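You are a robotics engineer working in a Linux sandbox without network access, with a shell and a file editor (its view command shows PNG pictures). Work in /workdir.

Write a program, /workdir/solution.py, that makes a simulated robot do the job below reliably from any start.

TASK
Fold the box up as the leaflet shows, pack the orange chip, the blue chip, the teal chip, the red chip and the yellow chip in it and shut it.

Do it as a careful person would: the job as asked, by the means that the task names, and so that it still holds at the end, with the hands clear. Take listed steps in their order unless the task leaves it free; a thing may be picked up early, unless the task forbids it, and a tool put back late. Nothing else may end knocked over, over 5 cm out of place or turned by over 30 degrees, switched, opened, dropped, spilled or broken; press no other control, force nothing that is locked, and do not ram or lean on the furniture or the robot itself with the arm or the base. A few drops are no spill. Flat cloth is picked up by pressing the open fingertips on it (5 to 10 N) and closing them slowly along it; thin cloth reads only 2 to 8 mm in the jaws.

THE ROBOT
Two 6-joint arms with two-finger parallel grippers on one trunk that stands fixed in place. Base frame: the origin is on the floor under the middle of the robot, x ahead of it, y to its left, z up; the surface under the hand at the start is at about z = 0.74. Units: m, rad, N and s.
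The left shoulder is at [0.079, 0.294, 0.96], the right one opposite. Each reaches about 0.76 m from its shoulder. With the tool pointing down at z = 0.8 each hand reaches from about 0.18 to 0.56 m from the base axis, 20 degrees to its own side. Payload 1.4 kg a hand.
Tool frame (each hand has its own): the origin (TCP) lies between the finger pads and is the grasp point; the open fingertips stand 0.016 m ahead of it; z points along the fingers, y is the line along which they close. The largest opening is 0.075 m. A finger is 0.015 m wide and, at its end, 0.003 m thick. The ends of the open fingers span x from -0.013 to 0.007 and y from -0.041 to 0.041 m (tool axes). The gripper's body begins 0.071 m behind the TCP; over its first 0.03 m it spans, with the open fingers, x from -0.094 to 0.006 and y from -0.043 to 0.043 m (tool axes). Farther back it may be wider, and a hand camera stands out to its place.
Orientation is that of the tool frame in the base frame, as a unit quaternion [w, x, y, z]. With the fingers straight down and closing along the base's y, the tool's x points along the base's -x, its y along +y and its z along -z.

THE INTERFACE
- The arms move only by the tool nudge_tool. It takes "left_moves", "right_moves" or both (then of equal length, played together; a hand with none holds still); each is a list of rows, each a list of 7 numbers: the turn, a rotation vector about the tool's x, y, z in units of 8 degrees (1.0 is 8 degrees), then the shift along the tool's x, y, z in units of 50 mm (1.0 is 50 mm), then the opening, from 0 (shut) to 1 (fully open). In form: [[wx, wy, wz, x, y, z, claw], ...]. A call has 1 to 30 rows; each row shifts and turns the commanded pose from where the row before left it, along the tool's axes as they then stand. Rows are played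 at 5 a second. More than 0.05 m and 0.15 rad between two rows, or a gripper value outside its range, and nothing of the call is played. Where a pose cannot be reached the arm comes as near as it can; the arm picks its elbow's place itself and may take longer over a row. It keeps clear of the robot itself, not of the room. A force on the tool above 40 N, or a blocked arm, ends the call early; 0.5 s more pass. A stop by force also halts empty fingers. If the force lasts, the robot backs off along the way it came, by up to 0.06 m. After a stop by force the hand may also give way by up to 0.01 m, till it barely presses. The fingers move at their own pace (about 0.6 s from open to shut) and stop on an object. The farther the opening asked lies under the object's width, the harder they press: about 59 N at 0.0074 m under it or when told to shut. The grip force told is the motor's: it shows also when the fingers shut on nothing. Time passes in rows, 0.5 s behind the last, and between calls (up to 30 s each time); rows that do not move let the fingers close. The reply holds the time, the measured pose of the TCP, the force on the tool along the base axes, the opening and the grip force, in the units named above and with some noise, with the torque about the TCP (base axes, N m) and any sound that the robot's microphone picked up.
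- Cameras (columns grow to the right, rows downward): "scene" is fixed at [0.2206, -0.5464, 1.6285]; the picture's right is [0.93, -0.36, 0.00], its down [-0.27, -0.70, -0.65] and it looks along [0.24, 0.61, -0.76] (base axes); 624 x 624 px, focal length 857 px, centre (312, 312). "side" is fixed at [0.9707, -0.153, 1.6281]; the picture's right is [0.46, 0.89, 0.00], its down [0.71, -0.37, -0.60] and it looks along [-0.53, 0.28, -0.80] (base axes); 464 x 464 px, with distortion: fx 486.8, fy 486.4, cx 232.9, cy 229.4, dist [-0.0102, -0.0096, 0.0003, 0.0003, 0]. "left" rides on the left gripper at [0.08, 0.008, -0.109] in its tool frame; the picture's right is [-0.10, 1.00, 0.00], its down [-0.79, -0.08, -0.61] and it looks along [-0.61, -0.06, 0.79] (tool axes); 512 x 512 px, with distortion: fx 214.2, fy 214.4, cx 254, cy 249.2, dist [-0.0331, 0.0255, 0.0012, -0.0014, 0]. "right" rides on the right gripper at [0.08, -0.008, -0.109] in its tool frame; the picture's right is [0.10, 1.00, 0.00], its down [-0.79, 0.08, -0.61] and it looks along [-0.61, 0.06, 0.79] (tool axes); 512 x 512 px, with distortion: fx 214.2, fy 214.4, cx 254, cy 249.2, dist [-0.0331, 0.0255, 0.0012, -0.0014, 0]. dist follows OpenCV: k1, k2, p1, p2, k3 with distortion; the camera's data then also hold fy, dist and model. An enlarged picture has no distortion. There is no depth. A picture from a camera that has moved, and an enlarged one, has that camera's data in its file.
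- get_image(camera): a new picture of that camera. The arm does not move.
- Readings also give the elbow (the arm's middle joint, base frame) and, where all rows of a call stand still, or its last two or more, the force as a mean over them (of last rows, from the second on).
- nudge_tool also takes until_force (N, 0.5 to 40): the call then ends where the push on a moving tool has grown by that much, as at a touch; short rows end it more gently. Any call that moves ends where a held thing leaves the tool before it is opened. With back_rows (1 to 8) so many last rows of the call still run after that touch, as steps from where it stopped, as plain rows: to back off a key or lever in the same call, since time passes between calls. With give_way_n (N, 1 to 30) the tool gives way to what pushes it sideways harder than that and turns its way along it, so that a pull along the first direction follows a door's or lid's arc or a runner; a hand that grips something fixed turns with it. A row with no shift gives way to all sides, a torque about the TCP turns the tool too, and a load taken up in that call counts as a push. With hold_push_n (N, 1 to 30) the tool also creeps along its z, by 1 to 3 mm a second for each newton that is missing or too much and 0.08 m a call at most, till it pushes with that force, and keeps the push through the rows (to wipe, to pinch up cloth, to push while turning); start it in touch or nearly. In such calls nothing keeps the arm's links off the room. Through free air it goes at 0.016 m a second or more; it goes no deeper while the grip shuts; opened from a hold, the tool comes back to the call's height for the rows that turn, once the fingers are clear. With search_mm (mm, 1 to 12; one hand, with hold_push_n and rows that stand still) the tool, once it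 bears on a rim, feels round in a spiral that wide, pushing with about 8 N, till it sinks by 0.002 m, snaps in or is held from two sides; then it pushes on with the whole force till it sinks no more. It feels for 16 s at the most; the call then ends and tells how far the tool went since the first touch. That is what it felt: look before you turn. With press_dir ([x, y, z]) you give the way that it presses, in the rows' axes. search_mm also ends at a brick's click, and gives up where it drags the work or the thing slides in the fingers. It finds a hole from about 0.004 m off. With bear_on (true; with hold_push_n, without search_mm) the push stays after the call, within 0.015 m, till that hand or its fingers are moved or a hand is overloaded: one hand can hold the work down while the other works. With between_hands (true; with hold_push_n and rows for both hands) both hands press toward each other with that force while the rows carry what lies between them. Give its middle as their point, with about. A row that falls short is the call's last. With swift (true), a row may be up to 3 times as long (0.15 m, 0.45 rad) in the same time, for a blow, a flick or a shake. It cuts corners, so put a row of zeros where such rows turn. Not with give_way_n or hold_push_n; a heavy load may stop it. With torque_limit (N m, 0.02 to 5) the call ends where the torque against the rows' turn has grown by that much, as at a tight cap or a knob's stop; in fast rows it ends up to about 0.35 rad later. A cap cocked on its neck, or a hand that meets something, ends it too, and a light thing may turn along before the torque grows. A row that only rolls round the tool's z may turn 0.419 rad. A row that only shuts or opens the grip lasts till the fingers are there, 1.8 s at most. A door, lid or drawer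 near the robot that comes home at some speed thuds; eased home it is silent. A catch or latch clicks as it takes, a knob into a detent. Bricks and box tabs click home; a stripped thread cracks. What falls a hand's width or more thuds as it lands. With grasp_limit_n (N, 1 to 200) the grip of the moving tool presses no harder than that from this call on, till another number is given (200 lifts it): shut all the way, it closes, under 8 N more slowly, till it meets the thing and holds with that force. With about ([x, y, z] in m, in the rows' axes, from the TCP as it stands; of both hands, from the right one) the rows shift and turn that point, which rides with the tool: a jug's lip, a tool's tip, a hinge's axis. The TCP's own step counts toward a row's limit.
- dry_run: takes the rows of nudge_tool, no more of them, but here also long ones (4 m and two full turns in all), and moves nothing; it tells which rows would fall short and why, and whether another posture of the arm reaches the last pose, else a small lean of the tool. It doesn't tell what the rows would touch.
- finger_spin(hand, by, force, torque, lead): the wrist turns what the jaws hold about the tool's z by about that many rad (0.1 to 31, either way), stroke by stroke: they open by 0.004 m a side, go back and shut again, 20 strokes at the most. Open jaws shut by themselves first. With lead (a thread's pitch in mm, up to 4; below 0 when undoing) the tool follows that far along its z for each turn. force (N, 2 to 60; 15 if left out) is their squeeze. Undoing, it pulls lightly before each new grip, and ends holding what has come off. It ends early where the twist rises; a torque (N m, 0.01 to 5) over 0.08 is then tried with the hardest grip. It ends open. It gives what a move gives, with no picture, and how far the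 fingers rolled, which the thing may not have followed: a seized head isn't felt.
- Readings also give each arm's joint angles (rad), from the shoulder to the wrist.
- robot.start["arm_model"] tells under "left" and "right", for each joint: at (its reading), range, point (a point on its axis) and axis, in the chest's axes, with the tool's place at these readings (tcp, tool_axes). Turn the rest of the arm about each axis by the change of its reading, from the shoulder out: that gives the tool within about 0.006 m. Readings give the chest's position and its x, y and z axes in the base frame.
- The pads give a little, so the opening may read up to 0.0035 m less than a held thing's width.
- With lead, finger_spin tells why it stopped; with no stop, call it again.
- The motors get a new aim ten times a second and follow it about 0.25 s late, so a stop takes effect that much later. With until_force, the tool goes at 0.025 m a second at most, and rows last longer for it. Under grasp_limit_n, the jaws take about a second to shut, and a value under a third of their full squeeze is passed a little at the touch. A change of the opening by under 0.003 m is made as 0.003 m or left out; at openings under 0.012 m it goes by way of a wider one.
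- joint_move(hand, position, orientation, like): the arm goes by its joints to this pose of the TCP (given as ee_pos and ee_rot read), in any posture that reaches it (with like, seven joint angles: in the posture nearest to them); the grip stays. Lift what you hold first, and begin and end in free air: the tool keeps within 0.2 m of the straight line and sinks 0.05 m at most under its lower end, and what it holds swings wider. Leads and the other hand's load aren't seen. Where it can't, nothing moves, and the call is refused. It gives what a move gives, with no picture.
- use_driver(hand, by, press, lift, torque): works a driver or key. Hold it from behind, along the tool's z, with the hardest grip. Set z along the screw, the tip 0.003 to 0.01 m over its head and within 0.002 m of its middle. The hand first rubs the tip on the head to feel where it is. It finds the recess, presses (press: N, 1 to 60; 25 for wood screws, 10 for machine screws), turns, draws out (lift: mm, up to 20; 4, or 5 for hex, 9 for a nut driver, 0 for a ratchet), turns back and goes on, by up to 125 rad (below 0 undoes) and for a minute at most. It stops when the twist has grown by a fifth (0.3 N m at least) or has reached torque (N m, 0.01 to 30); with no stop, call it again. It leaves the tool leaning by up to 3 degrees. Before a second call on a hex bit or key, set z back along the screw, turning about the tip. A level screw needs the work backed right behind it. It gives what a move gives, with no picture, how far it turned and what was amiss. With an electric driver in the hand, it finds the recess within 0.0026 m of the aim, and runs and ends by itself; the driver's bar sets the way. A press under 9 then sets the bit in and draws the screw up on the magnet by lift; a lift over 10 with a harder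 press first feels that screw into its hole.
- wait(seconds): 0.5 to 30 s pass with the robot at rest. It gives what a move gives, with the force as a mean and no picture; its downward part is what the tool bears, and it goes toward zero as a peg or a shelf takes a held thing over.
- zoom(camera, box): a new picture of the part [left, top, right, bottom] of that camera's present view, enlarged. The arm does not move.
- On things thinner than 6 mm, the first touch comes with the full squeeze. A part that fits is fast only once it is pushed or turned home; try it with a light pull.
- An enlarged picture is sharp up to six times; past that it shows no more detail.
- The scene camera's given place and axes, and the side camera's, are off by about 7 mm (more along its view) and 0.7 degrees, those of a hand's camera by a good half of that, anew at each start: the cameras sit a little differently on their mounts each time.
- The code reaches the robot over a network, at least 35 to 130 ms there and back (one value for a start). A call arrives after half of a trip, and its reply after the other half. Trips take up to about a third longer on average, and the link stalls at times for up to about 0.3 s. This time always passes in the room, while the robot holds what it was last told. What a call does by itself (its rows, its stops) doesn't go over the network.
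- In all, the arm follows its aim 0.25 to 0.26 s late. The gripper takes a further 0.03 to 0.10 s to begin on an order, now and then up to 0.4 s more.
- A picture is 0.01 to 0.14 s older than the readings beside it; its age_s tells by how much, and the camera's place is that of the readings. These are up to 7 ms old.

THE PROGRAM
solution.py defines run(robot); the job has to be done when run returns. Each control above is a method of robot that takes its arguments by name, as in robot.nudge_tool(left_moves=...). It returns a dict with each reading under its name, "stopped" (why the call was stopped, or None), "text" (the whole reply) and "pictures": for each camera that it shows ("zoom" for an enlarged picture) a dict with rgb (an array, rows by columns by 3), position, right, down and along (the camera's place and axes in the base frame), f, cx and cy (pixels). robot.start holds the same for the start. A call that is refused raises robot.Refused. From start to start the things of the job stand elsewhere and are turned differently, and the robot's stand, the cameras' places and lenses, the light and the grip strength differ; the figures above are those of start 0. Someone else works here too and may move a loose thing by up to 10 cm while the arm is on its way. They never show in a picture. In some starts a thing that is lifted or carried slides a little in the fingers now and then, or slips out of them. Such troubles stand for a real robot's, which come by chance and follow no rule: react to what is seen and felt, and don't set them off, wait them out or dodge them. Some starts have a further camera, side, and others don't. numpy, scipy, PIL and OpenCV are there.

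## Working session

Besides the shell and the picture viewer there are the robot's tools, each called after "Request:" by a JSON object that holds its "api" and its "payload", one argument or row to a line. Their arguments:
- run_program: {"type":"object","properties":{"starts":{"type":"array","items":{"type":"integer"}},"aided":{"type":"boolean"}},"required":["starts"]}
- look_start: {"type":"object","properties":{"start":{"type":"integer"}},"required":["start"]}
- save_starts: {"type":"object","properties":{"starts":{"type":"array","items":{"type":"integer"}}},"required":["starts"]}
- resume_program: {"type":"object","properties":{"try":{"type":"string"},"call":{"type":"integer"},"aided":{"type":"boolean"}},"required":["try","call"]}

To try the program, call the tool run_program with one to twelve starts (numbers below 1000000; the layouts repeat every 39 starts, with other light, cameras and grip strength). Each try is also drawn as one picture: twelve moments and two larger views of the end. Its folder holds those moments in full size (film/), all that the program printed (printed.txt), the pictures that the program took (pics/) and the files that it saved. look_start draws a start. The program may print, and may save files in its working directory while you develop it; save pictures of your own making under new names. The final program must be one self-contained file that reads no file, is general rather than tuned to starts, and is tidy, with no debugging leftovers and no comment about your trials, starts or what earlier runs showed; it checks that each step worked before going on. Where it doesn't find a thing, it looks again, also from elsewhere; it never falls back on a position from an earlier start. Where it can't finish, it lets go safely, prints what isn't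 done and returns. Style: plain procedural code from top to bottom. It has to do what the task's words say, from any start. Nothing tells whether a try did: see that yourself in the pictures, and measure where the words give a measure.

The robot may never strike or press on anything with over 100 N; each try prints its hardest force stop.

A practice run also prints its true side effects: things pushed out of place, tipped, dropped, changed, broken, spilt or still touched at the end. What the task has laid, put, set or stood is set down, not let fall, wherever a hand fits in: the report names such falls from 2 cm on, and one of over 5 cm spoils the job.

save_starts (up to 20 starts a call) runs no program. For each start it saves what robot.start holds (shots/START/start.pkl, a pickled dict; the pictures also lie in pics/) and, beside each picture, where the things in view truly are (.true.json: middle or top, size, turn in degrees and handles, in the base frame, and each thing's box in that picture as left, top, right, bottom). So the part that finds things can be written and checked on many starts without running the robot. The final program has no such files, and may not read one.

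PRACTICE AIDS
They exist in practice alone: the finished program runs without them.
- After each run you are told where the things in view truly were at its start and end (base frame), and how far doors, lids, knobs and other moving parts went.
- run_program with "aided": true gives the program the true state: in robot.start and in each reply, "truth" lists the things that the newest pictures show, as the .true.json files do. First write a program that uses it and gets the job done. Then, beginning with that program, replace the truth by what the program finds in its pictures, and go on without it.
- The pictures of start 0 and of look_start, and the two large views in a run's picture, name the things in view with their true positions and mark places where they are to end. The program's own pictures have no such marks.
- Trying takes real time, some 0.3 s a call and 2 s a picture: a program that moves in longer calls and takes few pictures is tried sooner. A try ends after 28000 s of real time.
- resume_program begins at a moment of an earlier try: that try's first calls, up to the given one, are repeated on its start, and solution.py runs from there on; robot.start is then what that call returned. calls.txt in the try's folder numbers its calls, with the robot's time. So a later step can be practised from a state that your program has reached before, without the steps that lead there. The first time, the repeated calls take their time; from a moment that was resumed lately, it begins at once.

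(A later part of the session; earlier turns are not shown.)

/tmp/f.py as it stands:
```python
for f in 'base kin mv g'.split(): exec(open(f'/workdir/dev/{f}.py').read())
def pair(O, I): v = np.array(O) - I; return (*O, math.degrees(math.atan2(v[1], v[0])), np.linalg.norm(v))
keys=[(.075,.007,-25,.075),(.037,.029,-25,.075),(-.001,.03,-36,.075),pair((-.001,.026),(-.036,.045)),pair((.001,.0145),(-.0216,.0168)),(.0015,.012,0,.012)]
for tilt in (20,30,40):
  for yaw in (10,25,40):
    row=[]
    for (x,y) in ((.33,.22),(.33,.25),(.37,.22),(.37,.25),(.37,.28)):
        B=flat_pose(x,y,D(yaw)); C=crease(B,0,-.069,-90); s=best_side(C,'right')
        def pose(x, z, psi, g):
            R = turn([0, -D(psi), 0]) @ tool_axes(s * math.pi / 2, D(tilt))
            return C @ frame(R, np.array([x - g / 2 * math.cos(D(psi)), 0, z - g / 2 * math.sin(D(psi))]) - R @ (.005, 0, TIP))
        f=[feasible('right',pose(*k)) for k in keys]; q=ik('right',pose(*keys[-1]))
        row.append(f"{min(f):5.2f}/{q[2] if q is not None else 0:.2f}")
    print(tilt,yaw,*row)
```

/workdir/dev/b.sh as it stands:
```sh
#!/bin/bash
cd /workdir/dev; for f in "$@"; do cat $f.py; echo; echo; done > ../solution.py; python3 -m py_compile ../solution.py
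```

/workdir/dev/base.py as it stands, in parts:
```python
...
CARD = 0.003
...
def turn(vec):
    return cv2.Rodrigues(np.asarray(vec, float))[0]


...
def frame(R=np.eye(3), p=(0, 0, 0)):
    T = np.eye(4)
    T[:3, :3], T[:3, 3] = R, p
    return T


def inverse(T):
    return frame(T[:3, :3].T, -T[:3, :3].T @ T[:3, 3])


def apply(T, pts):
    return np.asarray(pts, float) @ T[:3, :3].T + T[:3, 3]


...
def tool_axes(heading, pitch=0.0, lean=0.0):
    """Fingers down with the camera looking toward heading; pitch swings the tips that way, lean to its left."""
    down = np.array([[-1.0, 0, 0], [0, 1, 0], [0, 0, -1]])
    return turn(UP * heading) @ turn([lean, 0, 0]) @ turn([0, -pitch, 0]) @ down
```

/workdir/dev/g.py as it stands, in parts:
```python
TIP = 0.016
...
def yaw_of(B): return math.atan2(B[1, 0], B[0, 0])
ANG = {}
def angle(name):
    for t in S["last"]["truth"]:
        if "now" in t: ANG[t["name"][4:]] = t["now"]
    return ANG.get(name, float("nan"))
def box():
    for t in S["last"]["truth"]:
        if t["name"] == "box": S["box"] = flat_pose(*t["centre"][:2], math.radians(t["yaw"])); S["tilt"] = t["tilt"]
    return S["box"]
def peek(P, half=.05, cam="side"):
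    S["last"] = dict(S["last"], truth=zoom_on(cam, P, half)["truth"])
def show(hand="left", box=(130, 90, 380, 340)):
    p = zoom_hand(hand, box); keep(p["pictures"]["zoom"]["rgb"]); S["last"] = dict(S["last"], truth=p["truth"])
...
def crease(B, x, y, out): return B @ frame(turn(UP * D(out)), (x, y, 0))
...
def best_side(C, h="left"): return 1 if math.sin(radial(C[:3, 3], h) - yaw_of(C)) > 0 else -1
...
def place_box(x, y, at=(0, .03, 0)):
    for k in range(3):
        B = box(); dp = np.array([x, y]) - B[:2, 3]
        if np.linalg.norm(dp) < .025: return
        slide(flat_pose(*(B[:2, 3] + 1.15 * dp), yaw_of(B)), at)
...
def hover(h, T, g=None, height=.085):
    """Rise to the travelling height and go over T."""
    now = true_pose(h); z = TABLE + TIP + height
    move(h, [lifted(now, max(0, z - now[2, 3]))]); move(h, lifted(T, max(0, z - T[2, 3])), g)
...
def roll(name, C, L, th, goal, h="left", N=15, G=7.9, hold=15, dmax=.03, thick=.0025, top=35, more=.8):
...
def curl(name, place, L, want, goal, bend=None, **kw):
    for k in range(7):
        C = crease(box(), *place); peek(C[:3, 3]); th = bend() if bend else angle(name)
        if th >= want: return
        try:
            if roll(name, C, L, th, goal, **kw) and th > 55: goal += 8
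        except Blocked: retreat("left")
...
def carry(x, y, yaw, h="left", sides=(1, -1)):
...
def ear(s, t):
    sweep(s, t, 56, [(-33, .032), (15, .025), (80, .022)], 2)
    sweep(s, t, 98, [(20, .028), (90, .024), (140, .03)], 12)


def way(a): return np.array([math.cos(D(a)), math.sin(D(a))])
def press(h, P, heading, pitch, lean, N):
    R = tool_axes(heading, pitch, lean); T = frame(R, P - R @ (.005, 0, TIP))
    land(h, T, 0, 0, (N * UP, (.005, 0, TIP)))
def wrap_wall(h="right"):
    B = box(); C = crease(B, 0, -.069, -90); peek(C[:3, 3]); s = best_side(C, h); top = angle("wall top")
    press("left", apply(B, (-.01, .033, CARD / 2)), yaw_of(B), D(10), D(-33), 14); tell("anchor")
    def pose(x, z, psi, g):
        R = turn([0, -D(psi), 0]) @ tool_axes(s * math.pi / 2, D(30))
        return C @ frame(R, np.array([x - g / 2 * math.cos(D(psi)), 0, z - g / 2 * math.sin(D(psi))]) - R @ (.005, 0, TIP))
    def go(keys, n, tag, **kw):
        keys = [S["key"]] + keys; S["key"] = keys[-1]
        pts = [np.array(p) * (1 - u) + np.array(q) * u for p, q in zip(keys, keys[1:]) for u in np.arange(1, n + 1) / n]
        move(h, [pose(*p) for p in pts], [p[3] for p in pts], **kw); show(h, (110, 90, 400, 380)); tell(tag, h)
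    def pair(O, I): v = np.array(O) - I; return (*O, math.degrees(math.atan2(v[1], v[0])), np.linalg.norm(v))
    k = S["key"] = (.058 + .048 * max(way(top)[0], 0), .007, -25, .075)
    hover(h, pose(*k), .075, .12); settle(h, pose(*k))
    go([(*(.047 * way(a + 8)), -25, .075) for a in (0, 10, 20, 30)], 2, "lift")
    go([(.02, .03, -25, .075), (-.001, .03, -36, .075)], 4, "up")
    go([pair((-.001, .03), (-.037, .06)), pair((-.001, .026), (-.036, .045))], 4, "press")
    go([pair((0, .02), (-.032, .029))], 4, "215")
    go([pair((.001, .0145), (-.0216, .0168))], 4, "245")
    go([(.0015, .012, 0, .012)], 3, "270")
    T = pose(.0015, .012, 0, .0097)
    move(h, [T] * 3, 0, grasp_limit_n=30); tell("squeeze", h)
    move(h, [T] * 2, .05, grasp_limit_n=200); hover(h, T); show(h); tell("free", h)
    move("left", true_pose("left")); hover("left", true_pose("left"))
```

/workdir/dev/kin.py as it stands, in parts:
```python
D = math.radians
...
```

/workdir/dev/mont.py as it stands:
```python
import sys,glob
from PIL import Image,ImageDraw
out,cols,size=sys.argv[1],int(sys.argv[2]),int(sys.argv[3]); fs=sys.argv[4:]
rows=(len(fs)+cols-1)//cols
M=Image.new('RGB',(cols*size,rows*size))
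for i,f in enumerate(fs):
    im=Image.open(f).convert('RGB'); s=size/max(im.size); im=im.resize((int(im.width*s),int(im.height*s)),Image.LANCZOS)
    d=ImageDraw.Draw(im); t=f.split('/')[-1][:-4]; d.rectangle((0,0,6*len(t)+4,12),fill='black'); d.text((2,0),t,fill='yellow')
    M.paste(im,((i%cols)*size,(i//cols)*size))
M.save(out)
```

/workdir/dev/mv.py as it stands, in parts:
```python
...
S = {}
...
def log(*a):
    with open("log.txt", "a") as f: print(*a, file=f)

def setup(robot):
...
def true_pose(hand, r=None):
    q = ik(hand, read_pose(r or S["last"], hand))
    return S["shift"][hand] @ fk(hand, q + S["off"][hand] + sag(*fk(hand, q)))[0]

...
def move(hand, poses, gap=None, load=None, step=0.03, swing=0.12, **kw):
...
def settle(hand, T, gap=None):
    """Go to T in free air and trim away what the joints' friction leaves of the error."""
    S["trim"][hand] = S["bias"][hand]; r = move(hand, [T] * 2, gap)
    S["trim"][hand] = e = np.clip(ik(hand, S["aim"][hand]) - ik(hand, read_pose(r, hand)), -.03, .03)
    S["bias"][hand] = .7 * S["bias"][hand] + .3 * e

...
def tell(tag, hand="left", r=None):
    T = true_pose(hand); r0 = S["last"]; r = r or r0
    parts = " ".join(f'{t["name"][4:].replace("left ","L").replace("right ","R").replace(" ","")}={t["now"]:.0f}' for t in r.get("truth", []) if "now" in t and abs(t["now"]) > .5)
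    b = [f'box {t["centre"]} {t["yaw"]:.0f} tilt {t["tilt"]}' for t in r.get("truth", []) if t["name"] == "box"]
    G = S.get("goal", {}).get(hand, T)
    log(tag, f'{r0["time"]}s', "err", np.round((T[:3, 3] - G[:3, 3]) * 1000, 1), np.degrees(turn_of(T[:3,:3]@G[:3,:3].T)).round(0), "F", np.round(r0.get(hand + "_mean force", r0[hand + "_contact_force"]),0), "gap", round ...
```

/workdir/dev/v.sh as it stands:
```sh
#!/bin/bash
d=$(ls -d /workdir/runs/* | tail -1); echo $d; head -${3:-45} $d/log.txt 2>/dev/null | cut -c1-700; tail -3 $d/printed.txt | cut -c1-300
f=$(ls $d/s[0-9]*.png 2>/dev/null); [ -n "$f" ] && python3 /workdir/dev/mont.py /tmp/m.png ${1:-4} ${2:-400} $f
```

```bash
cd /workdir/dev; ./v.sh
```

```text
/workdir/runs/045_start12
carried 0.0025 [0.34  0.237] 21
anchor 576.5s err [-2.7  0.1 -2.3] [-0.  0.  0.] F [-2.  2. 16.] gap 0.0 34.6  Lbackear=86 Rbackear=84 Lside=72 Rside=79 Lfrontear=85 Rfrontear=74 box [0.341, 0.236, 0.741] 21 tilt 0
lift 584.8s err [ 4.6 -5.4 -9.4] [-2. -1. -0.] F [ 2. -1. -4.] gap 75.0 0.1  innerwall=1 frontwall=9 walltop=77 Lbackear=86 Lfrontear=85 Rfrontear=74 Rbackear=84 Lside=72 box [0.341, 0.236, 0.741] 21 tilt 0
up 587.3s err [ 12.  -25.2 -20.1] [-8. -3. -3.] F [ 6. -5.  1.] gap 75.0 0.2  innerwall=4 frontwall=2 walltop=131 Lbackear=86 Lfrontear=85 Rfrontear=82 Rbackear=84 Lside=72 box [0.341, 0.236, 0.741] 21 tilt 0
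press 589.8s err [-0.7  5.4  3.2] [ 2.  0. -0.] F [-4. -4.  1.] gap 40.1 0.0  frontwall=1 innerwall=1 Lbackear=86 Lfrontear=86 walltop=78 Rfrontear=78 Rbackear=84 Lside=72 box [0.341, 0.236, 0.741] 21 tilt 0
215 591.4s err [-0.2  7.6  2.8] [2. 0. 0.] F [-4. -4.  0.] gap 33.2 0.1  frontwall=1 innerwall=1 Lbackear=86 walltop=78 Lfrontear=86 Rfrontear=78 Rbackear=84 Lside=72 box [0.341, 0.236, 0.741] 21 tilt 0
245 593.5s err [-0.4  5.2  0.2] [ 2.  0. -0.] F [-3. -5.  1.] gap 22.1 0.1  frontwall=1 innerwall=1 walltop=78 Lbackear=86 Lfrontear=86 Rfrontear=78 Rbackear=84 Lside=72 box [0.341, 0.236, 0.741] 21 tilt 0
270 594.9s err [0.4 6.9 0.7] [ 2.  1. -0.] F [-3. -7.  2.] gap 12.2 0.1  frontwall=1 innerwall=1 walltop=78 Lbackear=86 Lfrontear=86 Rfrontear=78 Rbackear=84 Lside=72 box [0.341, 0.236, 0.741] 21 tilt 0
squeeze 596.3s err [-0.5  5.3 -0.1] [ 1.  1. -0.] F [1. 1. 1.] gap 0.0 8.7  frontwall=1 innerwall=1 walltop=78 Lbackear=86 Lfrontear=86 Rfrontear=78 Rbackear=84 Lside=72 box [0.341, 0.236, 0.741] 21 tilt 0
free 600.0s err [ 0.   4.4 -4.6] [ 1.  1. -0.] F [4. 6. 0.] gap 50.2 0.1  Lbackear=86 innerwall=1 Rbackear=84 Lfrontear=86 frontwall=1 Lside=72 Rfrontear=78 walltop=78 box [0.341, 0.236, 0.741] 21 tilt 0
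{'inner wall': 1.4, 'wall top': 69.9, 'front wall': 0.2, 'right front ear': 74.3, 'left front ear': 85.0, 'right side': 79.1, 'left side': 71.6, 'left back ear': 86.0, 'right back ear': 84.5, 'back wall': -0.2, 'right lid wing': 0.2}
```

View /tmp/m.png

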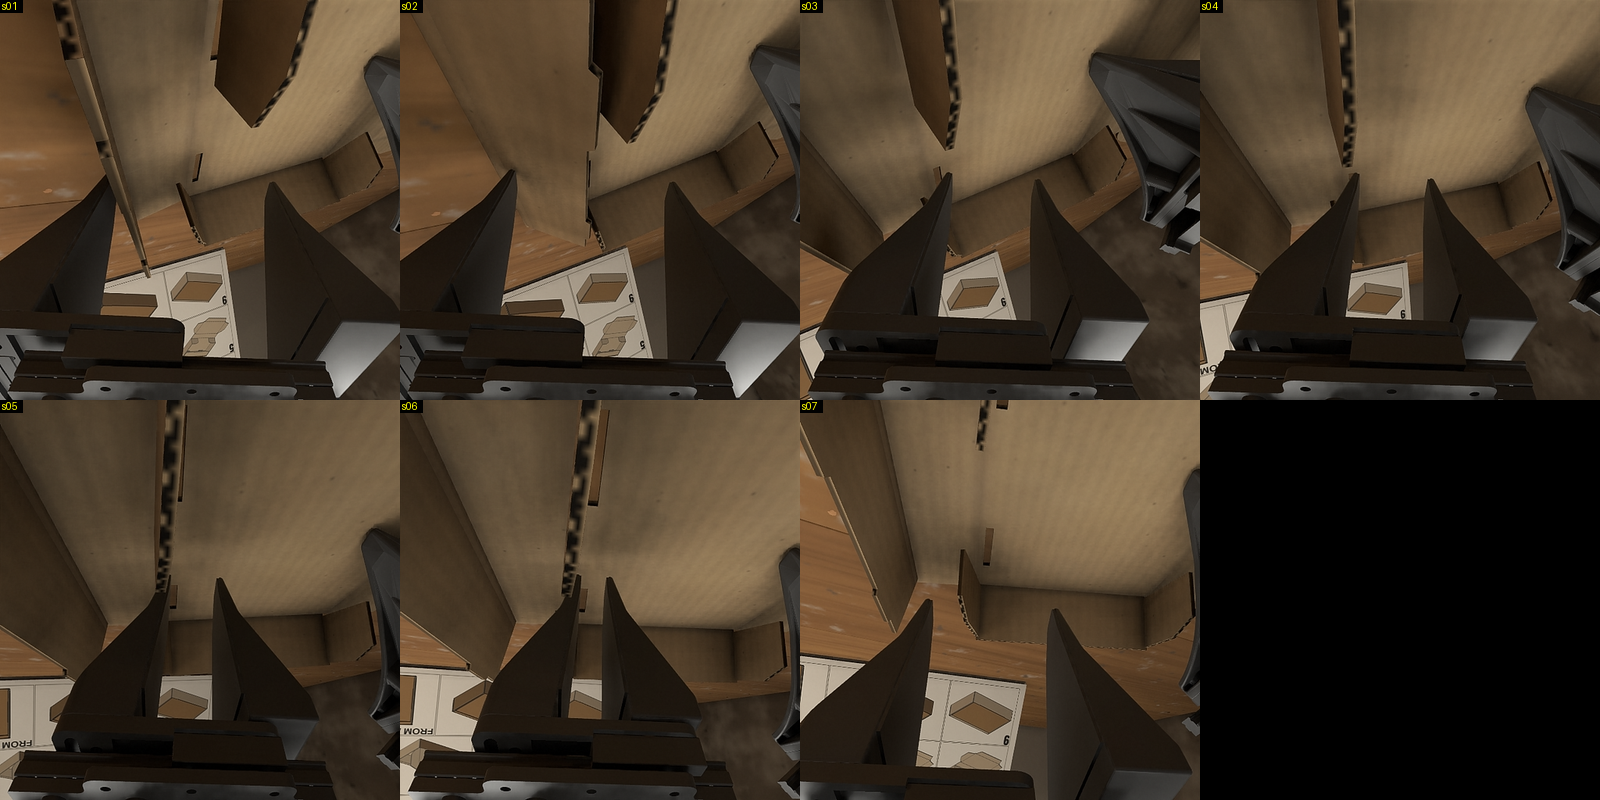

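```bash
cd /workdir/dev; grep -n "" ../runs/045_start12/calls.txt | sed -n 268,290p | cut -c1-80 | tr '\n' ';'; python3 - <<'E'
s=open('g.py').read()
s=s[:s.index("def wrap_wall")]+'''def wrap_wall(h="right"):
    B = box(); C = crease(B, 0, -.069, -90); peek(C[:3, 3]); s = best_side(C, h); top = angle("wall top")
    press("left", apply(B, (-.01, .025, CARD / 2)), yaw_of(B), D(10), D(-33), 15); tell("anchor")
    def pose(x, z, psi, g, *_):
        R = turn([0, -D(psi), 0]) @ tool_axes(s * math.pi / 2, D(30))
        return C @ frame(R, np.array([x - g / 2 * math.cos(D(psi)), 0, z - g / 2 * math.sin(D(psi))]) - R @ (.005, 0, TIP))
    def go(keys, n, tag, **kw):
        keys = [S["key"]] + [(*k, 0, 0)[:6] for k in keys]; S["key"] = keys[-1]
        pts = [np.array(p) * (1 - u) + np.array(q) * u for p, q in zip(keys, keys[1:]) for u in np.arange(1, n + 1) / n]
        move(h, [pose(*p) for p in pts], [p[3] for p in pts], [(C[:3, :3] @ (p[4], 0, p[5]), (.005, -s * p[3] / 2, TIP)) for p in pts], **kw)
        if tag: show(h, (110, 90, 400, 380)); tell(tag, h); log("   tip", (apply(inverse(C) @ true_pose(h), (.005, -s * S["last"][h + "_finger_gap"] / 2, TIP)) * 1000).round())
    def pair(O, I): v = np.array(O) - I; return (*O, math.degrees(math.atan2(v[1], v[0])), np.linalg.norm(v))
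    k = S["key"] = (.068, .008, -25, .075, 0, 0)
    hover(h, pose(*k), .075, .12); settle(h, pose(*k))
    go([(.055, .002, -25, .075), (.0465, .002, -25, .075, 4, 0), (.0465, .002, -25, .075, 7, 0)], 2, "pre")
    go([(*(.0465 * way(a + 3)), -25, .075, *(7 * way(a) - 3 * way(a + 90))) for a in (10, 20, 30, 40, 50)], 2, "lift")
    S["last"] = S["robot"].wait(seconds=3)
    go([(*(.048 * way(30)), -25, .075), (.06, .012, -25, .075), (.055, .002, -30, .075)], 3, "off")
    go([(.034, .002, -35, .075)] + [(*(.032 * way(a - 3)), -35, .075, *(-4 * way(a + 90))) for a in (20, 35, 50, 70, 90)], 2, "up")
    return
    go([pair((-.001, .03), (-.037, .06)), pair((-.001, .026), (-.036, .045))], 4, "press")
    go([pair((0, .02), (-.032, .029))], 4, "215")
    go([pair((.001, .0145), (-.0216, .0168))], 4, "245")
    go([(.0015, .012, 0, .012)], 3, "270")
    T = pose(.0015, .012, 0, .0097)
    move(h, [T] * 3, 0, grasp_limit_n=30); tell("squeeze", h)
    move(h, [T] * 2, .05, grasp_limit_n=200); hover(h, T); show(h); tell("free", h)
    move("left", true_pose("left")); hover("left", true_pose("left"))
'''
open('g.py','w').write(s)
s=open('mv.py').read()
s=s.replace('''for t in r.get("truth", []) if "now" in t and abs(t["now"]) > .5)''','''for t in sorted(r.get("truth", []), key=lambda t: t["name"]) if "now" in t and abs(t["now"]) > .5 and not any(k in t["name"] for k in S.get("mute", ())))''')
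open('mv.py','w').write(s)
E
cat > e6.py <<'E'
def run(robot):
    setup(robot); box(); S["mute"] = ("back ear",)
    wrap_wall()
E
./b.sh base kin mv g e6
```

```text
268:268 550.2 s zoom;269:269 551.0 s joint_move;270:270 551.9 s joint_move;271:271 552.0 s zoom;272:272 552.2 s zoom;273:273 553.1 s nudge_tool;274:274 556.9 s nudge_tool;275:275 558.0 s nudge_tool;276:276 559.0 s nudge_tool;277:277 562.4 s nudge_tool;278:278 564.8 s nudge_tool;279:279 566.6 s nudge_tool;280:280 567.9 s nudge_tool;281:281 568.7 s nudge_tool;282:282 568.9 s zoom;283:283 569.7 s nudge_tool;284:284 573.4 s nudge_tool;285:285 574.8 s nudge_tool;286:286 576.5 s nudge_tool;287:287 577.3 s nudge_tool;288:288 580.9 s nudge_tool;289:289 582.5 s nudge_tool;290:290 584.8 s nudge_tool;
```

Request:
{"api": "resume_program", "payload": {
  "try": "runs/045_start12",
  "call": 281,
  "aided": true
}}

```text
start 12: the program ran to its end; ended at 598 s after 19 calls; force stops 0; side effects: sample box is still touched; sample box front is still touched; picture: runs/046_start12/film.png
truly, at the start (base frame, m): box middle [0.392, 0.09, 0.741], turned 3.0 degrees; orange chip middle [0.257, -0.189, 0.757], turned -89.0 degrees; box inside top [0.392, 0.092, 0.743], turned 3.0 degrees; blue chip middle [0.297, -0.281, 0.757], turned -94.0 degrees; teal chip middle [0.345, -0.193, 0.757], turned -92.0 degrees; red chip middle [0.385, -0.284, 0.757], turned -88.0 degrees; yellow chip middle [0.433, -0.196, 0.757], turned -95.0 degrees; chip board middle [0.343, -0.238, 0.744], turned -92.0 degrees; box left front ear middle [0.278, -0.011, 0.741], turned to -0.0 degrees (shut 90.0, open 0.0); box left side middle [0.273, 0.083, 0.741], turned to 0.0 degrees (shut 90.0, open 0.0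); box front wall middle [0.397, -0.002, 0.741], turned to -0.0 degrees (shut 90.0, open 0.0); box wall top middle [0.398, -0.028, 0.741], turned to -0.0 degrees (shut 90.0, open 0.0); box inner wall middle [0.4, -0.053, 0.741], turned to 0.0 degrees (shut 90.0, open 0.0); box left back ear middle [0.268, 0.174, 0.741], turned to 0.0 degrees (shut 90.0, open 0.0); yellow cloth middle [0.461, -0.409, 0.757], its own corners [[0.449, -0.427, 0.754], [0.337, -0.405, 0.749], [0.501, -0.349, 0.741], [0.576, -0.455, 0.741]], 28% lying open; box back wall middle [0.386, 0.182, 0.741], turned to -0.0 degrees (shut 90.0, open 0.0)
truly, at the end (base frame, m): box middle [0.341, 0.236, 0.741], turned 21.0 degrees; orange chip middle [0.257, -0.189, 0.757], turned -89.0 degrees; box inside top [0.341, 0.237, 0.743], turned 21.0 degrees; blue chip middle [0.297, -0.281, 0.757], turned -94.0 degrees; teal chip middle [0.345, -0.193, 0.757], turned -92.0 degrees; red chip middle [0.385, -0.284, 0.757], turned -88.0 degrees; yellow chip middle [0.433, -0.196, 0.757], turned -95.0 degrees; box inner wall middle [0.361, 0.185, 0.803], turned to 1.0 degrees (shut 90.0, open 0.0); box wall top middle [0.368, 0.165, 0.788], turned to 64.5 degrees (shut 90.0, open 0.0); box front wall middle [0.368, 0.167, 0.764], turned to 78.6 degrees (shut 90.0, open 0.0); box back wall middle [0.308, 0.321, 0.741], turned to 0.1 degrees (shut 90.0, open 0.0); box left back ear middle [0.243, 0.27, 0.771], turned to 86.0 degrees (shut 90.0, open 0.0); box left front ear middle [0.292, 0.149, 0.772], turned to 95.6 degrees (shut 90.0, open 0.0); box right front ear middle [0.434, 0.202, 0.771], turned to 92.3 degrees (shut 90.0, open 0.0); box left side middle [0.244, 0.198, 0.763], turned to 71.6 degrees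 (shut 90.0, open 0.0); box right back ear middle [0.389, 0.327, 0.77], turned to 84.5 degrees (shut 90.0, open 0.0)
truly, parts that move: box left front ear turns from 90 (shut) to 0 (open) degrees: -0 at the start, -0 to 95.6 on the way, 95.6 at the end; box left side turns from 90 (shut) to 0 (open) degrees: 0 at the start, 0 to 71.6 on the way, 71.6 at the end; box front wall turns from 90 (shut) to 0 (open) degrees: -0 at the start, -0 to 78.6 on the way, 78.6 at the end; box wall top turns from 90 (shut) to 0 (open) degrees: -0 at the start, -0 to 70.4 on the way, 64.5 at the end; box inner wall turns from 90 (shut) to 0 (open) degrees: 0 at the start, 0 to 1.4 on the way, 1 at the end; box left back ear turns from 90 (shut) to 0 (open) degrees: 0 at the start, 0 to 86 on the way, 86 at the end; box back wall turns from 90 (shut) to 0 (open) degrees: -0 at the start, -0.2 to 0.1 on the way, 0.1 at the end; box right front ear turns from 90 (shut) to 0 (open) degrees: 74.3 at the start, 74.3 to 92.3 on the way, 92.3 at the end
```

```bash
cd /workdir/dev; ./v.sh
```

```text
/workdir/runs/046_start12
anchor 578.1s err [-2.9 -0.2 -2.4] [-0.  0.  0.] F [-0.  1. 17.] gap 0.0 34.0  Lfrontear=85 Lside=72 Rfrontear=74 Rside=79 box [0.341, 0.236, 0.741] 21 tilt 0
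pre 586.0s err [-1.4  2.3  0.3] [0. 0. 1.] F [ -3. -12.   2.] gap 75.0 0.0  innerwall=1 Lfrontear=85 Lside=72 Rfrontear=74 walltop=70 box [0.341, 0.235, 0.741] 21 tilt 0
   tip [44. -0.  2.]
lift 588.8s err [  1.7  -6.5 -12.4] [-2. -1. -0.] F [ 5. -7. -2.] gap 75.0 0.4  frontwall=29 innerwall=1 Lfrontear=85 Lside=72 Rfrontear=74 walltop=70 box [0.341, 0.236, 0.741] 21 tilt 0
   tip [36. -1. 26.]
off 595.0s err [-1.  -0.9 -1.4] [-1.  0.  0.] F [0. 1. 2.] gap 75.0 0.2  frontwall=13 innerwall=1 Lfrontear=85 Lside=72 Rfrontear=74 walltop=70 box [0.341, 0.236, 0.741] 21 tilt 0
   tip [56. -1.  1.]
up 598.2s err [ 2.3 -1.9 -2. ] [-0. -1.  0.] F [-1. -9. -1.] gap 75.0 0.5  frontwall=78 innerwall=1 Lfrontear=96 Lside=72 Rfrontear=92 walltop=64 box [0.341, 0.236, 0.741] 21 tilt 0
   tip [ 5.  2. 30.]
```

View /tmp/m.png

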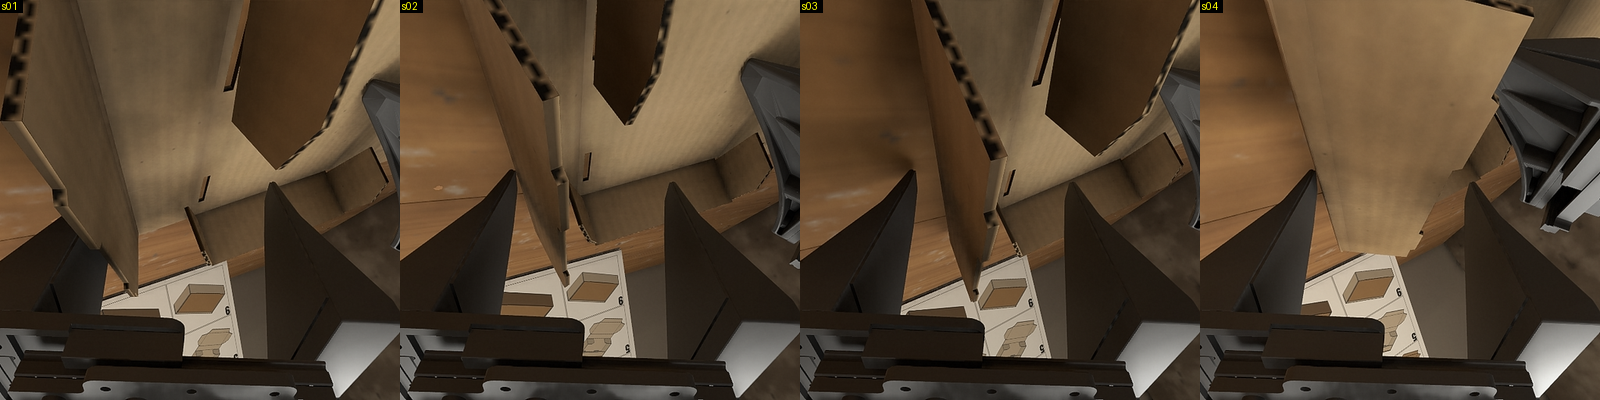

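```bash
cd /workdir/dev; python3 - <<'E'
s=open('g.py').read()
old=s[s.index("    go([(.034, .002, -35"):s.index("    T = pose(.0015, .012, 0, .0097)")]
new='''    go([(.034, .002, -35, .075)] + [(*(r * way(a - 3)), psi, .075, *(-4 * way(a + 90))) for a, r, psi in ((20, .032, -35), (35, .032, -38), (50, .033, -42), (70, .034, -46), (90, .035, -50))], 2, "up")
    go([(*pair((0, .034), (-.03, .07)), 4, 0), (*pair((0, .03), (-.034, .046)), 4, 4)], 5, "press")
    go([(*pair((0, .022), (-.03, .03)), 2, 4)], 4, "215")
    go([(*pair((.001, .015), (-.0216, .017)), 0, 2)], 4, "245")
    go([(.0015, .012, 0, .012)], 3, "270")
'''
s=s.replace(old,new).replace('2, "pre")','2, "")').replace('3, "off")','3, "")')
open('g.py','w').write(s)
E
./b.sh base kin mv g e6
```

```text
(no output)
```

Request:
{"api": "resume_program", "payload": {
  "try": "runs/045_start12",
  "call": 281,
  "aided": true
}}

```text
start 12: the program ran to its end; ended at 614 s after 33 calls; force stops 0; side effects: none; picture: runs/047_start12/film.png
truly, at the start (base frame, m): box middle [0.392, 0.09, 0.741], turned 3.0 degrees; orange chip middle [0.257, -0.189, 0.757], turned -89.0 degrees; box inside top [0.392, 0.092, 0.743], turned 3.0 degrees; blue chip middle [0.297, -0.281, 0.757], turned -94.0 degrees; teal chip middle [0.345, -0.193, 0.757], turned -92.0 degrees; red chip middle [0.385, -0.284, 0.757], turned -88.0 degrees; yellow chip middle [0.433, -0.196, 0.757], turned -95.0 degrees; chip board middle [0.343, -0.238, 0.744], turned -92.0 degrees; box left front ear middle [0.278, -0.011, 0.741], turned to -0.0 degrees (shut 90.0, open 0.0); box left side middle [0.273, 0.083, 0.741], turned to 0.0 degrees (shut 90.0, open 0.0); box front wall middle [0.397, -0.002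, 0.741], turned to -0.0 degrees (shut 90.0, open 0.0); box wall top middle [0.398, -0.028, 0.741], turned to -0.0 degrees (shut 90.0, open 0.0); box inner wall middle [0.4, -0.053, 0.741], turned to 0.0 degrees (shut 90.0, open 0.0); box left back ear middle [0.268, 0.174, 0.741], turned to 0.0 degrees (shut 90.0, open 0.0); yellow cloth middle [0.461, -0.409, 0.757], its own corners [[0.449, -0.427, 0.754], [0.337, -0.405, 0.749], [0.501, -0.349, 0.741], [0.576, -0.455, 0.741]], 28% lying open; box back wall middle [0.386, 0.182, 0.741], turned to -0.0 degrees (shut 90.0, open 0.0)
truly, at the end (base frame, m): box middle [0.342, 0.236, 0.741], turned 21.0 degrees; orange chip middle [0.257, -0.189, 0.757], turned -89.0 degrees; box inside top [0.341, 0.237, 0.743], turned 21.0 degrees; blue chip middle [0.297, -0.281, 0.757], turned -94.0 degrees; teal chip middle [0.345, -0.193, 0.757], turned -92.0 degrees; red chip middle [0.385, -0.284, 0.757], turned -88.0 degrees; yellow chip middle [0.433, -0.196, 0.757], turned -95.0 degrees; box inner wall middle [0.371, 0.163, 0.801], turned to 1.5 degrees (shut 90.0, open 0.0); box wall top middle [0.376, 0.149, 0.781], turned to 70.6 degrees (shut 90.0, open 0.0); box front wall middle [0.372, 0.159, 0.76], turned to 54.3 degrees (shut 90.0, open 0.0); box left front ear middle [0.299, 0.146, 0.769], turned to 85.6 degrees (shut 90.0, open 0.0); box left back ear middle [0.247, 0.271, 0.768], turned to 86.0 degrees (shut 90.0, open 0.0); box right front ear middle [0.435, 0.197, 0.768], turned to 81.2 degrees (shut 90.0, open 0.0); box back wall middle [0.309, 0.321, 0.742], turned to 0.1 degrees (shut 90.0, open 0.0); box right back ear middle [0.387, 0.327, 0.768], turned to 84.5 degrees (shut 90.0, open 0.0); box left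 side middle [0.249, 0.199, 0.764], turned to 79.7 degrees (shut 90.0, open 0.0)
truly, parts that move: box left front ear turns from 90 (shut) to 0 (open) degrees: -0 at the start, -0 to 133.6 on the way, 85.6 at the end; box left side turns from 90 (shut) to 0 (open) degrees: 0 at the start, 0 to 81.5 on the way, 79.7 at the end; box front wall turns from 90 (shut) to 0 (open) degrees: -0 at the start, -0 to 96.8 on the way, 54.3 at the end; box wall top turns from 90 (shut) to 0 (open) degrees: -0 at the start, -0 to 74.8 on the way, 70.6 at the end; box inner wall turns from 90 (shut) to 0 (open) degrees: 0 at the start, 0 to 8.4 on the way, 1.5 at the end; box left back ear turns from 90 (shut) to 0 (open) degrees: 0 at the start, 0 to 86 on the way, 86 at the end; box back wall turns from 90 (shut) to 0 (open) degrees: -0 at the start, -0.2 to 0.2 on the way, 0.1 at the end; box right side turns from 90 (shut) to 0 (open) degrees: 79.1 at the start, 79.1 to 79.1 on the way, 79.1 at the end
```

```bash
cd /workdir/dev; ./v.sh
```

```text
/workdir/runs/047_start12
anchor 578.1s err [-3.1 -0.5 -2.4] [-0.  0. -0.] F [-0.  3. 18.] gap 0.0 33.9  Lfrontear=85 Lside=72 Rfrontear=74 Rside=79 box [0.341, 0.235, 0.741] 21 tilt 0
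lift 588.6s err [  2.2  -5.9 -11. ] [-2. -1.  0.] F [ 5. -7. -1.] gap 75.0 0.0  frontwall=30 innerwall=1 Lfrontear=85 Lside=72 Rfrontear=74 walltop=75 box [0.341, 0.235, 0.741] 21 tilt 0
   tip [35. -0. 27.]
up 597.9s err [ 5.3 -7.8 -8.6] [-3. -1. -1.] F [ 1. -6.  1.] gap 75.0 0.2  frontwall=66 innerwall=1 Lfrontear=85 Lside=72 Rfrontear=82 walltop=70 box [0.341, 0.235, 0.741] 21 tilt 0
   tip [13.  2. 27.]
press 600.6s err [-0.8  3.6  5.7] [2. 1. 0.] F [ -1. -16.  15.] gap 38.9 0.1  frontwall=97 innerwall=6 Lfrontear=124 Lside=77 Rfrontear=128 walltop=62 box [0.341, 0.236, 0.741] 21 tilt 0
   tip [-4.  0. 35.]
215 602.8s err [-1.1  4.  12.3] [2. 1. 1.] F [ -6. -17.  28.] gap 34.0 14.7  frontwall=96 innerwall=8 Lfrontear=127 Lside=78 Rfrontear=128 walltop=64 box [0.342, 0.236, 0.741] 21 tilt 0
   tip [-4.  0. 33.]
245 604.5s err [ 0.1  6.7 20.7] [2. 0. 1.] F [ -9. -14.  33.] gap 22.1 0.0  frontwall=96 innerwall=4 Lfrontear=130 Lside=79 Rfrontear=131 walltop=70 box [0.342, 0.236, 0.741] 21 tilt 0
   tip [-6.  3. 35.]
270 605.9s err [-0.8 13.3 24.2] [3. 0. 1.] F [ -9. -10.  32.] gap 12.0 0.1  frontwall=96 innerwall=4 Lfrontear=132 Lside=80 Rfrontear=132 walltop=71 box [0.342, 0.236, 0.741] 21 tilt 0
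   tip [-12.   4.  36.]
squeeze 607.3s err [-1.9 17.6 23.9] [4. 0. 1.] F [-9. -6. 31.] gap 0.0 7.2  frontwall=95 innerwall=4 Lfrontear=133 Lside=81 Rfrontear=133 walltop=74 box [0.342, 0.236, 0.741] 21 tilt 0
free 610.9s err [ 2.4  3.  -5.3] [ 0. -1.  0.] F [ 2.  2. -2.] gap 50.2 0.0  frontwall=54 innerwall=2 Lfrontear=86 Lside=80 Rfrontear=81 walltop=71 box [0.342, 0.236, 0.741] 21 tilt 0
```

View /tmp/m.png

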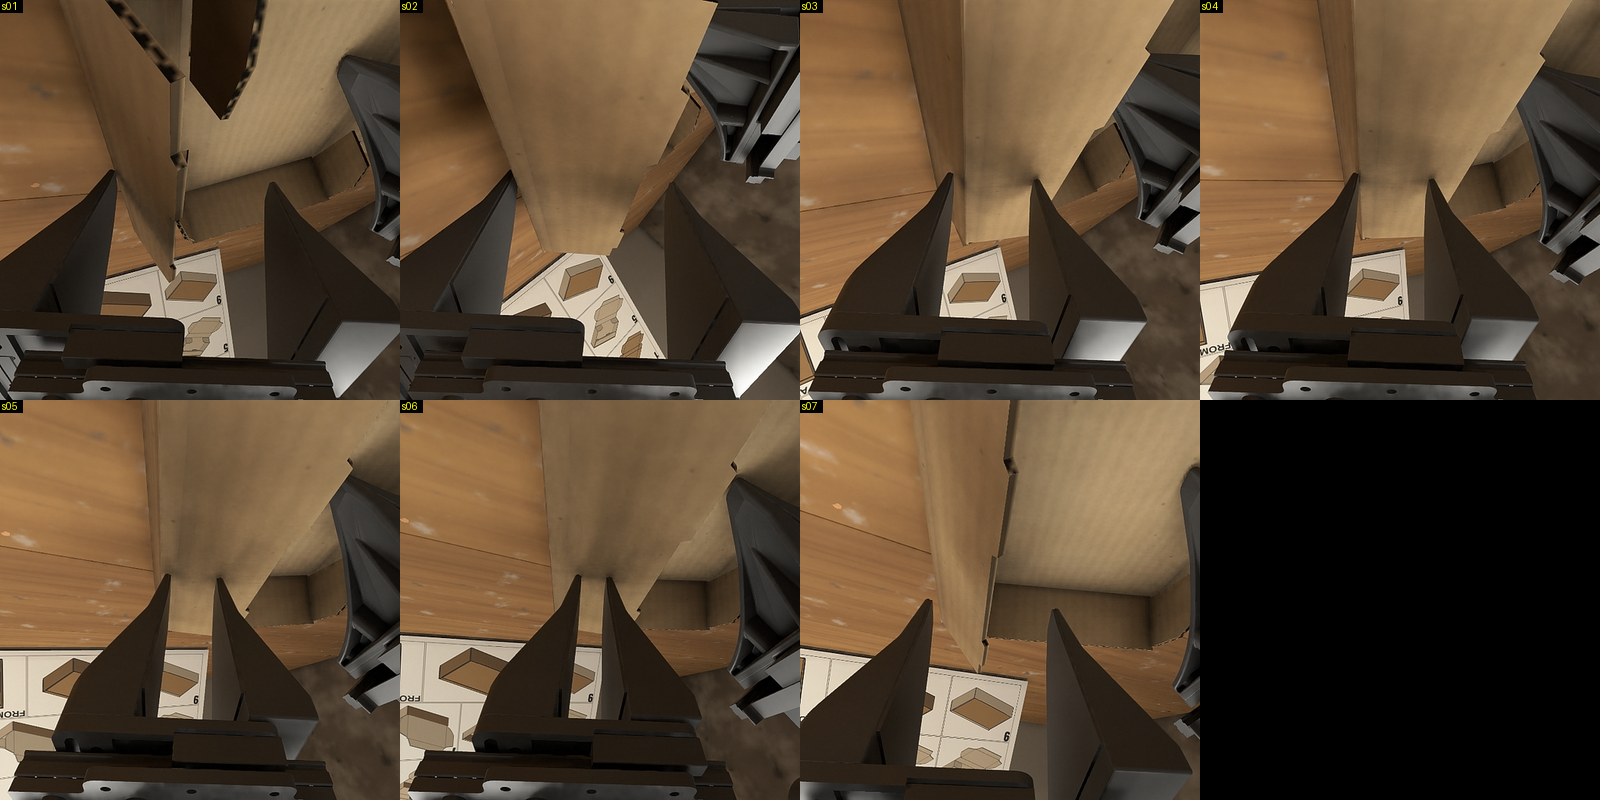

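```bash
cd /workdir/dev
python3 - <<'E'
s=open('g.py').read()
s=s.replace('''            if roll(name, C, L, th, goal, **kw) and th > 55: goal += 8''','''            if th < 55: roll(name, C, L, th, min(goal, 135), hold=3 if want > 80 else 15, **kw)
            elif roll(name, C, L, th, goal, dmax=L + .006, top=17, **kw): goal += 6''').replace("range(7)","range(9)")
open('g.py','w').write(s)
E
cat > e5.py <<'E'
def run(robot):
    setup(robot); box()
    place_box(.345, .25); curl("right side", (.0965, 0, 0), .045, 86, 155)
    carry(.375, .40, -45); curl("left side", (-.0965, 0, 180), .045, 86, 155)
    ear(1, 1); ear(-1, 1)
    carry(.40, .28, 22); ear(1, -1); ear(-1, -1)
    curl("wall top", (0, -.1142, -90), .0483, 62, 135)
    carry(.345, .235, 22)
    peek(box()[:3, 3], .15); log(ANG)
E
./b.sh base kin mv g e5
```

```text
(no output)
```

Request:
{"api": "run_program", "payload": {
  "starts": [12],
  "aided": true
}}

```text
start 12: the program crashed; ended at 146 s after 88 calls; force stops 1, the hardest at 50 N; side effects: sample box is still touched; sample box right side is still touched; picture: runs/048_start12/film.png
truly, at the start (base frame, m): box middle [0.392, 0.09, 0.741], turned 3.0 degrees; orange chip middle [0.257, -0.189, 0.757], turned -89.0 degrees; box inside top [0.392, 0.092, 0.743], turned 3.0 degrees; blue chip middle [0.297, -0.281, 0.757], turned -94.0 degrees; teal chip middle [0.345, -0.193, 0.757], turned -92.0 degrees; red chip middle [0.385, -0.284, 0.757], turned -88.0 degrees; yellow chip middle [0.433, -0.196, 0.757], turned -95.0 degrees; chip board middle [0.343, -0.238, 0.744], turned -92.0 degrees; box left front ear middle [0.278, -0.011, 0.741], turned to -0.0 degrees (shut 90.0, open 0.0); box left side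 middle [0.273, 0.083, 0.741], turned to 0.0 degrees (shut 90.0, open 0.0); box front wall middle [0.397, -0.002, 0.741], turned to -0.0 degrees (shut 90.0, open 0.0); box wall top middle [0.398, -0.028, 0.741], turned to -0.0 degrees (shut 90.0, open 0.0); box inner wall middle [0.4, -0.053, 0.741], turned to 0.0 degrees (shut 90.0, open 0.0); box left back ear middle [0.268, 0.174, 0.741], turned to 0.0 degrees (shut 90.0, open 0.0); yellow cloth middle [0.461, -0.409, 0.757], its own corners [[0.449, -0.427, 0.754], [0.337, -0.405, 0.749], [0.501, -0.349, 0.741], [0.576, -0.455, 0.741]], 28% lying open; box back wall middle [0.386, 0.182, 0.741], turned to -0.0 degrees (shut 90.0, open 0.0)
truly, at the end (base frame, m): box middle [0.217, 0.27, 0.741], turned -6.0 degrees; orange chip middle [0.257, -0.189, 0.757], turned -89.0 degrees; box inside top [0.218, 0.272, 0.743], turned -6.0 degrees; blue chip middle [0.297, -0.281, 0.757], turned -94.0 degrees; teal chip middle [0.345, -0.193, 0.757], turned -92.0 degrees; red chip middle [0.385, -0.284, 0.757], turned -88.0 degrees; yellow chip middle [0.433, -0.196, 0.757], turned -95.0 degrees; box right side middle [0.334, 0.257, 0.751], turned to 25.7 degrees (shut 90.0, open 0.0); box right back ear middle [0.344, 0.347, 0.751], turned to 0.8 degrees (shut 90.0, open 0.0); box right front ear middle [0.323, 0.163, 0.751], turned to 0.4 degrees (shut 90.0, open 0.0); box front wall middle [0.207, 0.179, 0.742], turned to 0.3 degrees (shut 90.0, open 0.0); box back wall middle [0.228, 0.361, 0.741], turned to 0.1 degrees (shut 90.0, open 0.0); box wall top middle [0.204, 0.153, 0.742], turned to -0.0 degrees (shut 90.0, open 0.0); box inner wall middle [0.201, 0.128, 0.742], turned to -0.0 degrees (shut 90.0, open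 0.0); box right lid wing middle [0.346, 0.438, 0.742], turned to 0.6 degrees (shut 90.0, open 0.0); box lid middle [0.238, 0.447, 0.742], turned to -0.0 degrees (shut 90.0, open 0.0)
truly, parts that move: box left front ear turns from 90 (shut) to 0 (open) degrees: -0 at the start, -0 to -0 on the way, -0 at the end; box left side turns from 90 (shut) to 0 (open) degrees: 0 at the start, 0 to 0.3 on the way, 0.3 at the end; box front wall turns from 90 (shut) to 0 (open) degrees: -0 at the start, -0 to 0.3 on the way, 0.3 at the end; box wall top turns from 90 (shut) to 0 (open) degrees: -0 at the start, -0 to -0 on the way, -0 at the end; box inner wall turns from 90 (shut) to 0 (open) degrees: 0 at the start, 0 to 0 on the way, -0 at the end; box left back ear turns from 90 (shut) to 0 (open) degrees: 0 at the start, 0 to 0.4 on the way, 0.4 at the end; box back wall turns from 90 (shut) to 0 (open) degrees: -0 at the start, -0 to 1.2 on the way, 0.1 at the end; box right side turns from 90 (shut) to 0 (open) degrees: 0 at the start, -0.1 to 89.3 on the way, 25.7 at the end
Traceback (most recent call last):
  File "solution.py", line 448, in run
    place_box(.345, .25); curl("right side", (.0965, 0, 0), .045, 86, 155)
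                          ~~~~^^^^^^^^^^^^^^^^^^^^^^^^^^^^^^^^^^^^^^^^^^^^
  File "solution.py", line 371, in curl
    if th < 55: roll(name, C, L, th, min(goal, 135), hold=3 if want > 80 else 15, **kw)
                ~~~~^^^^^^^^^^^^^^^^^^^^^^^^^^^^^^^^^^^^^^^^^^^^^^^^^^^^^^^^^^^^^^^^^^^
  File "solution.py", line 356, in roll
    move(h, [astride(C, s, d, p, gap(p)) for p in part], [gap(p) - .006 for p in part] if free else 0, [both] + [inner_tip(s, gap(p), firm(p)) for p in part[1:]], grasp_limit_n=G, swing=.145); out.append(f"rolled {gap(psi) * 1000:.0f} " + st(name))
    ~~~~^^^^^^^^^^^^^^^^^^^^^^^^^^^^^^^^^^^^^^^^^^^^^^^^^^^^^^^^^^^^^^^^^^^^^^^^^^^^^^^^^^^^^^^^^^^^^^^^^^^^^^^^^^^^^^^^^^^^^^^^^^^^^^^^^^^^^^^^^^^^^^^^^^^^^^^^^^^^^^^^^^^^^^^^^^^^^^^^^^^^^^^
  File "solution.py", line 223, in move
    b = to_aim(hand, b, ld)
  File "solution.py", line 202, in to_aim
    if (q < LOW).any() or (q > HIGH).any(): raise RuntimeError(f"out of reach {hand} {T[:3, 3].round(3)} {q.round(2)}")
                                            ^^^^^^^^^^^^^^^^^^^^^^^^^^^^^^^^^^^^^^^^^^^^^^^^^^^^^^^^^^^^^^^^^^^^^^^^^^^
RuntimeError: out of reach left [0.298 0.262 0.77 ] [ 0.52  0.38  3.07 -0.74  1.78 -1.13]
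```

```bash
cd /workdir/dev; ./v.sh | sed -e 's/e\[[^]]*\]\[[^]]*\]//g' | cut -c1-230
```

```text
/workdir/runs/048_start12
box [0.344 0.258] 5.0
roll right side 0/g70/G0/N22 1/g59/G7/N21 set 1/g59/G8/N23 rolled 57 35/g54/G8/N25 rest 11.5 [0.343 0.258]
roll right side 12/g74/G0/N18 13/g67/G7/N17 set 13/g67/G7/N15 rolled 56 46/g41/G2/N11 rest 29.6 [0.321 0.258]
roll right side 30/g74/G0/N20 30/g67/G10/N21 set 30/g67/G10/N20 rolled 47 89/g40/G6/N16 rest 43.5 [0.31  0.259]
   > left hand out of reach, approached as far as the arm can: row 1 (row 1: the arm can't take that pose from this posture; short by 0.0 m and 0.052 rad)
   > stopped in row 8 (left hand): the force on the tool passed its limit at 50 N (the readings are from after the stop); the commanded pose is now the measured one
roll right side 4/g74/G0/N28/tilt4 -0/g61/G1/N23 set -0/g58/G7/N24 rolled 48 14/g43/G0/N13 d27 end22:14/g22/G0/N17 held 14/g22/G0/N17 rest 13.9 [0.249 0.263]
roll right side 14/g75/G0/N14 15/g63/G8/N16 set 15/g63/G9/N15 rolled 54 48/g40/G6/N12 rest 24.4 [0.218 0.27 ]
    if (q < LOW).any() or (q > HIGH).any(): raise RuntimeError(f"out of reach {hand} {T[:3, 3].round(3)} {q.round(2)}")
                                            ^^^^^^^^^^^^^^^^^^^^^^^^^^^^^^^^^^^^^^^^^^^^^^^^^^^^^^^^^^^^^^^^^^^^^^^^^^^
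RuntimeError: out of reach left [0.298 0.262 0.77 ] [ 0.52  0.38  3.07 -0.74  1.78 -1.13]
```

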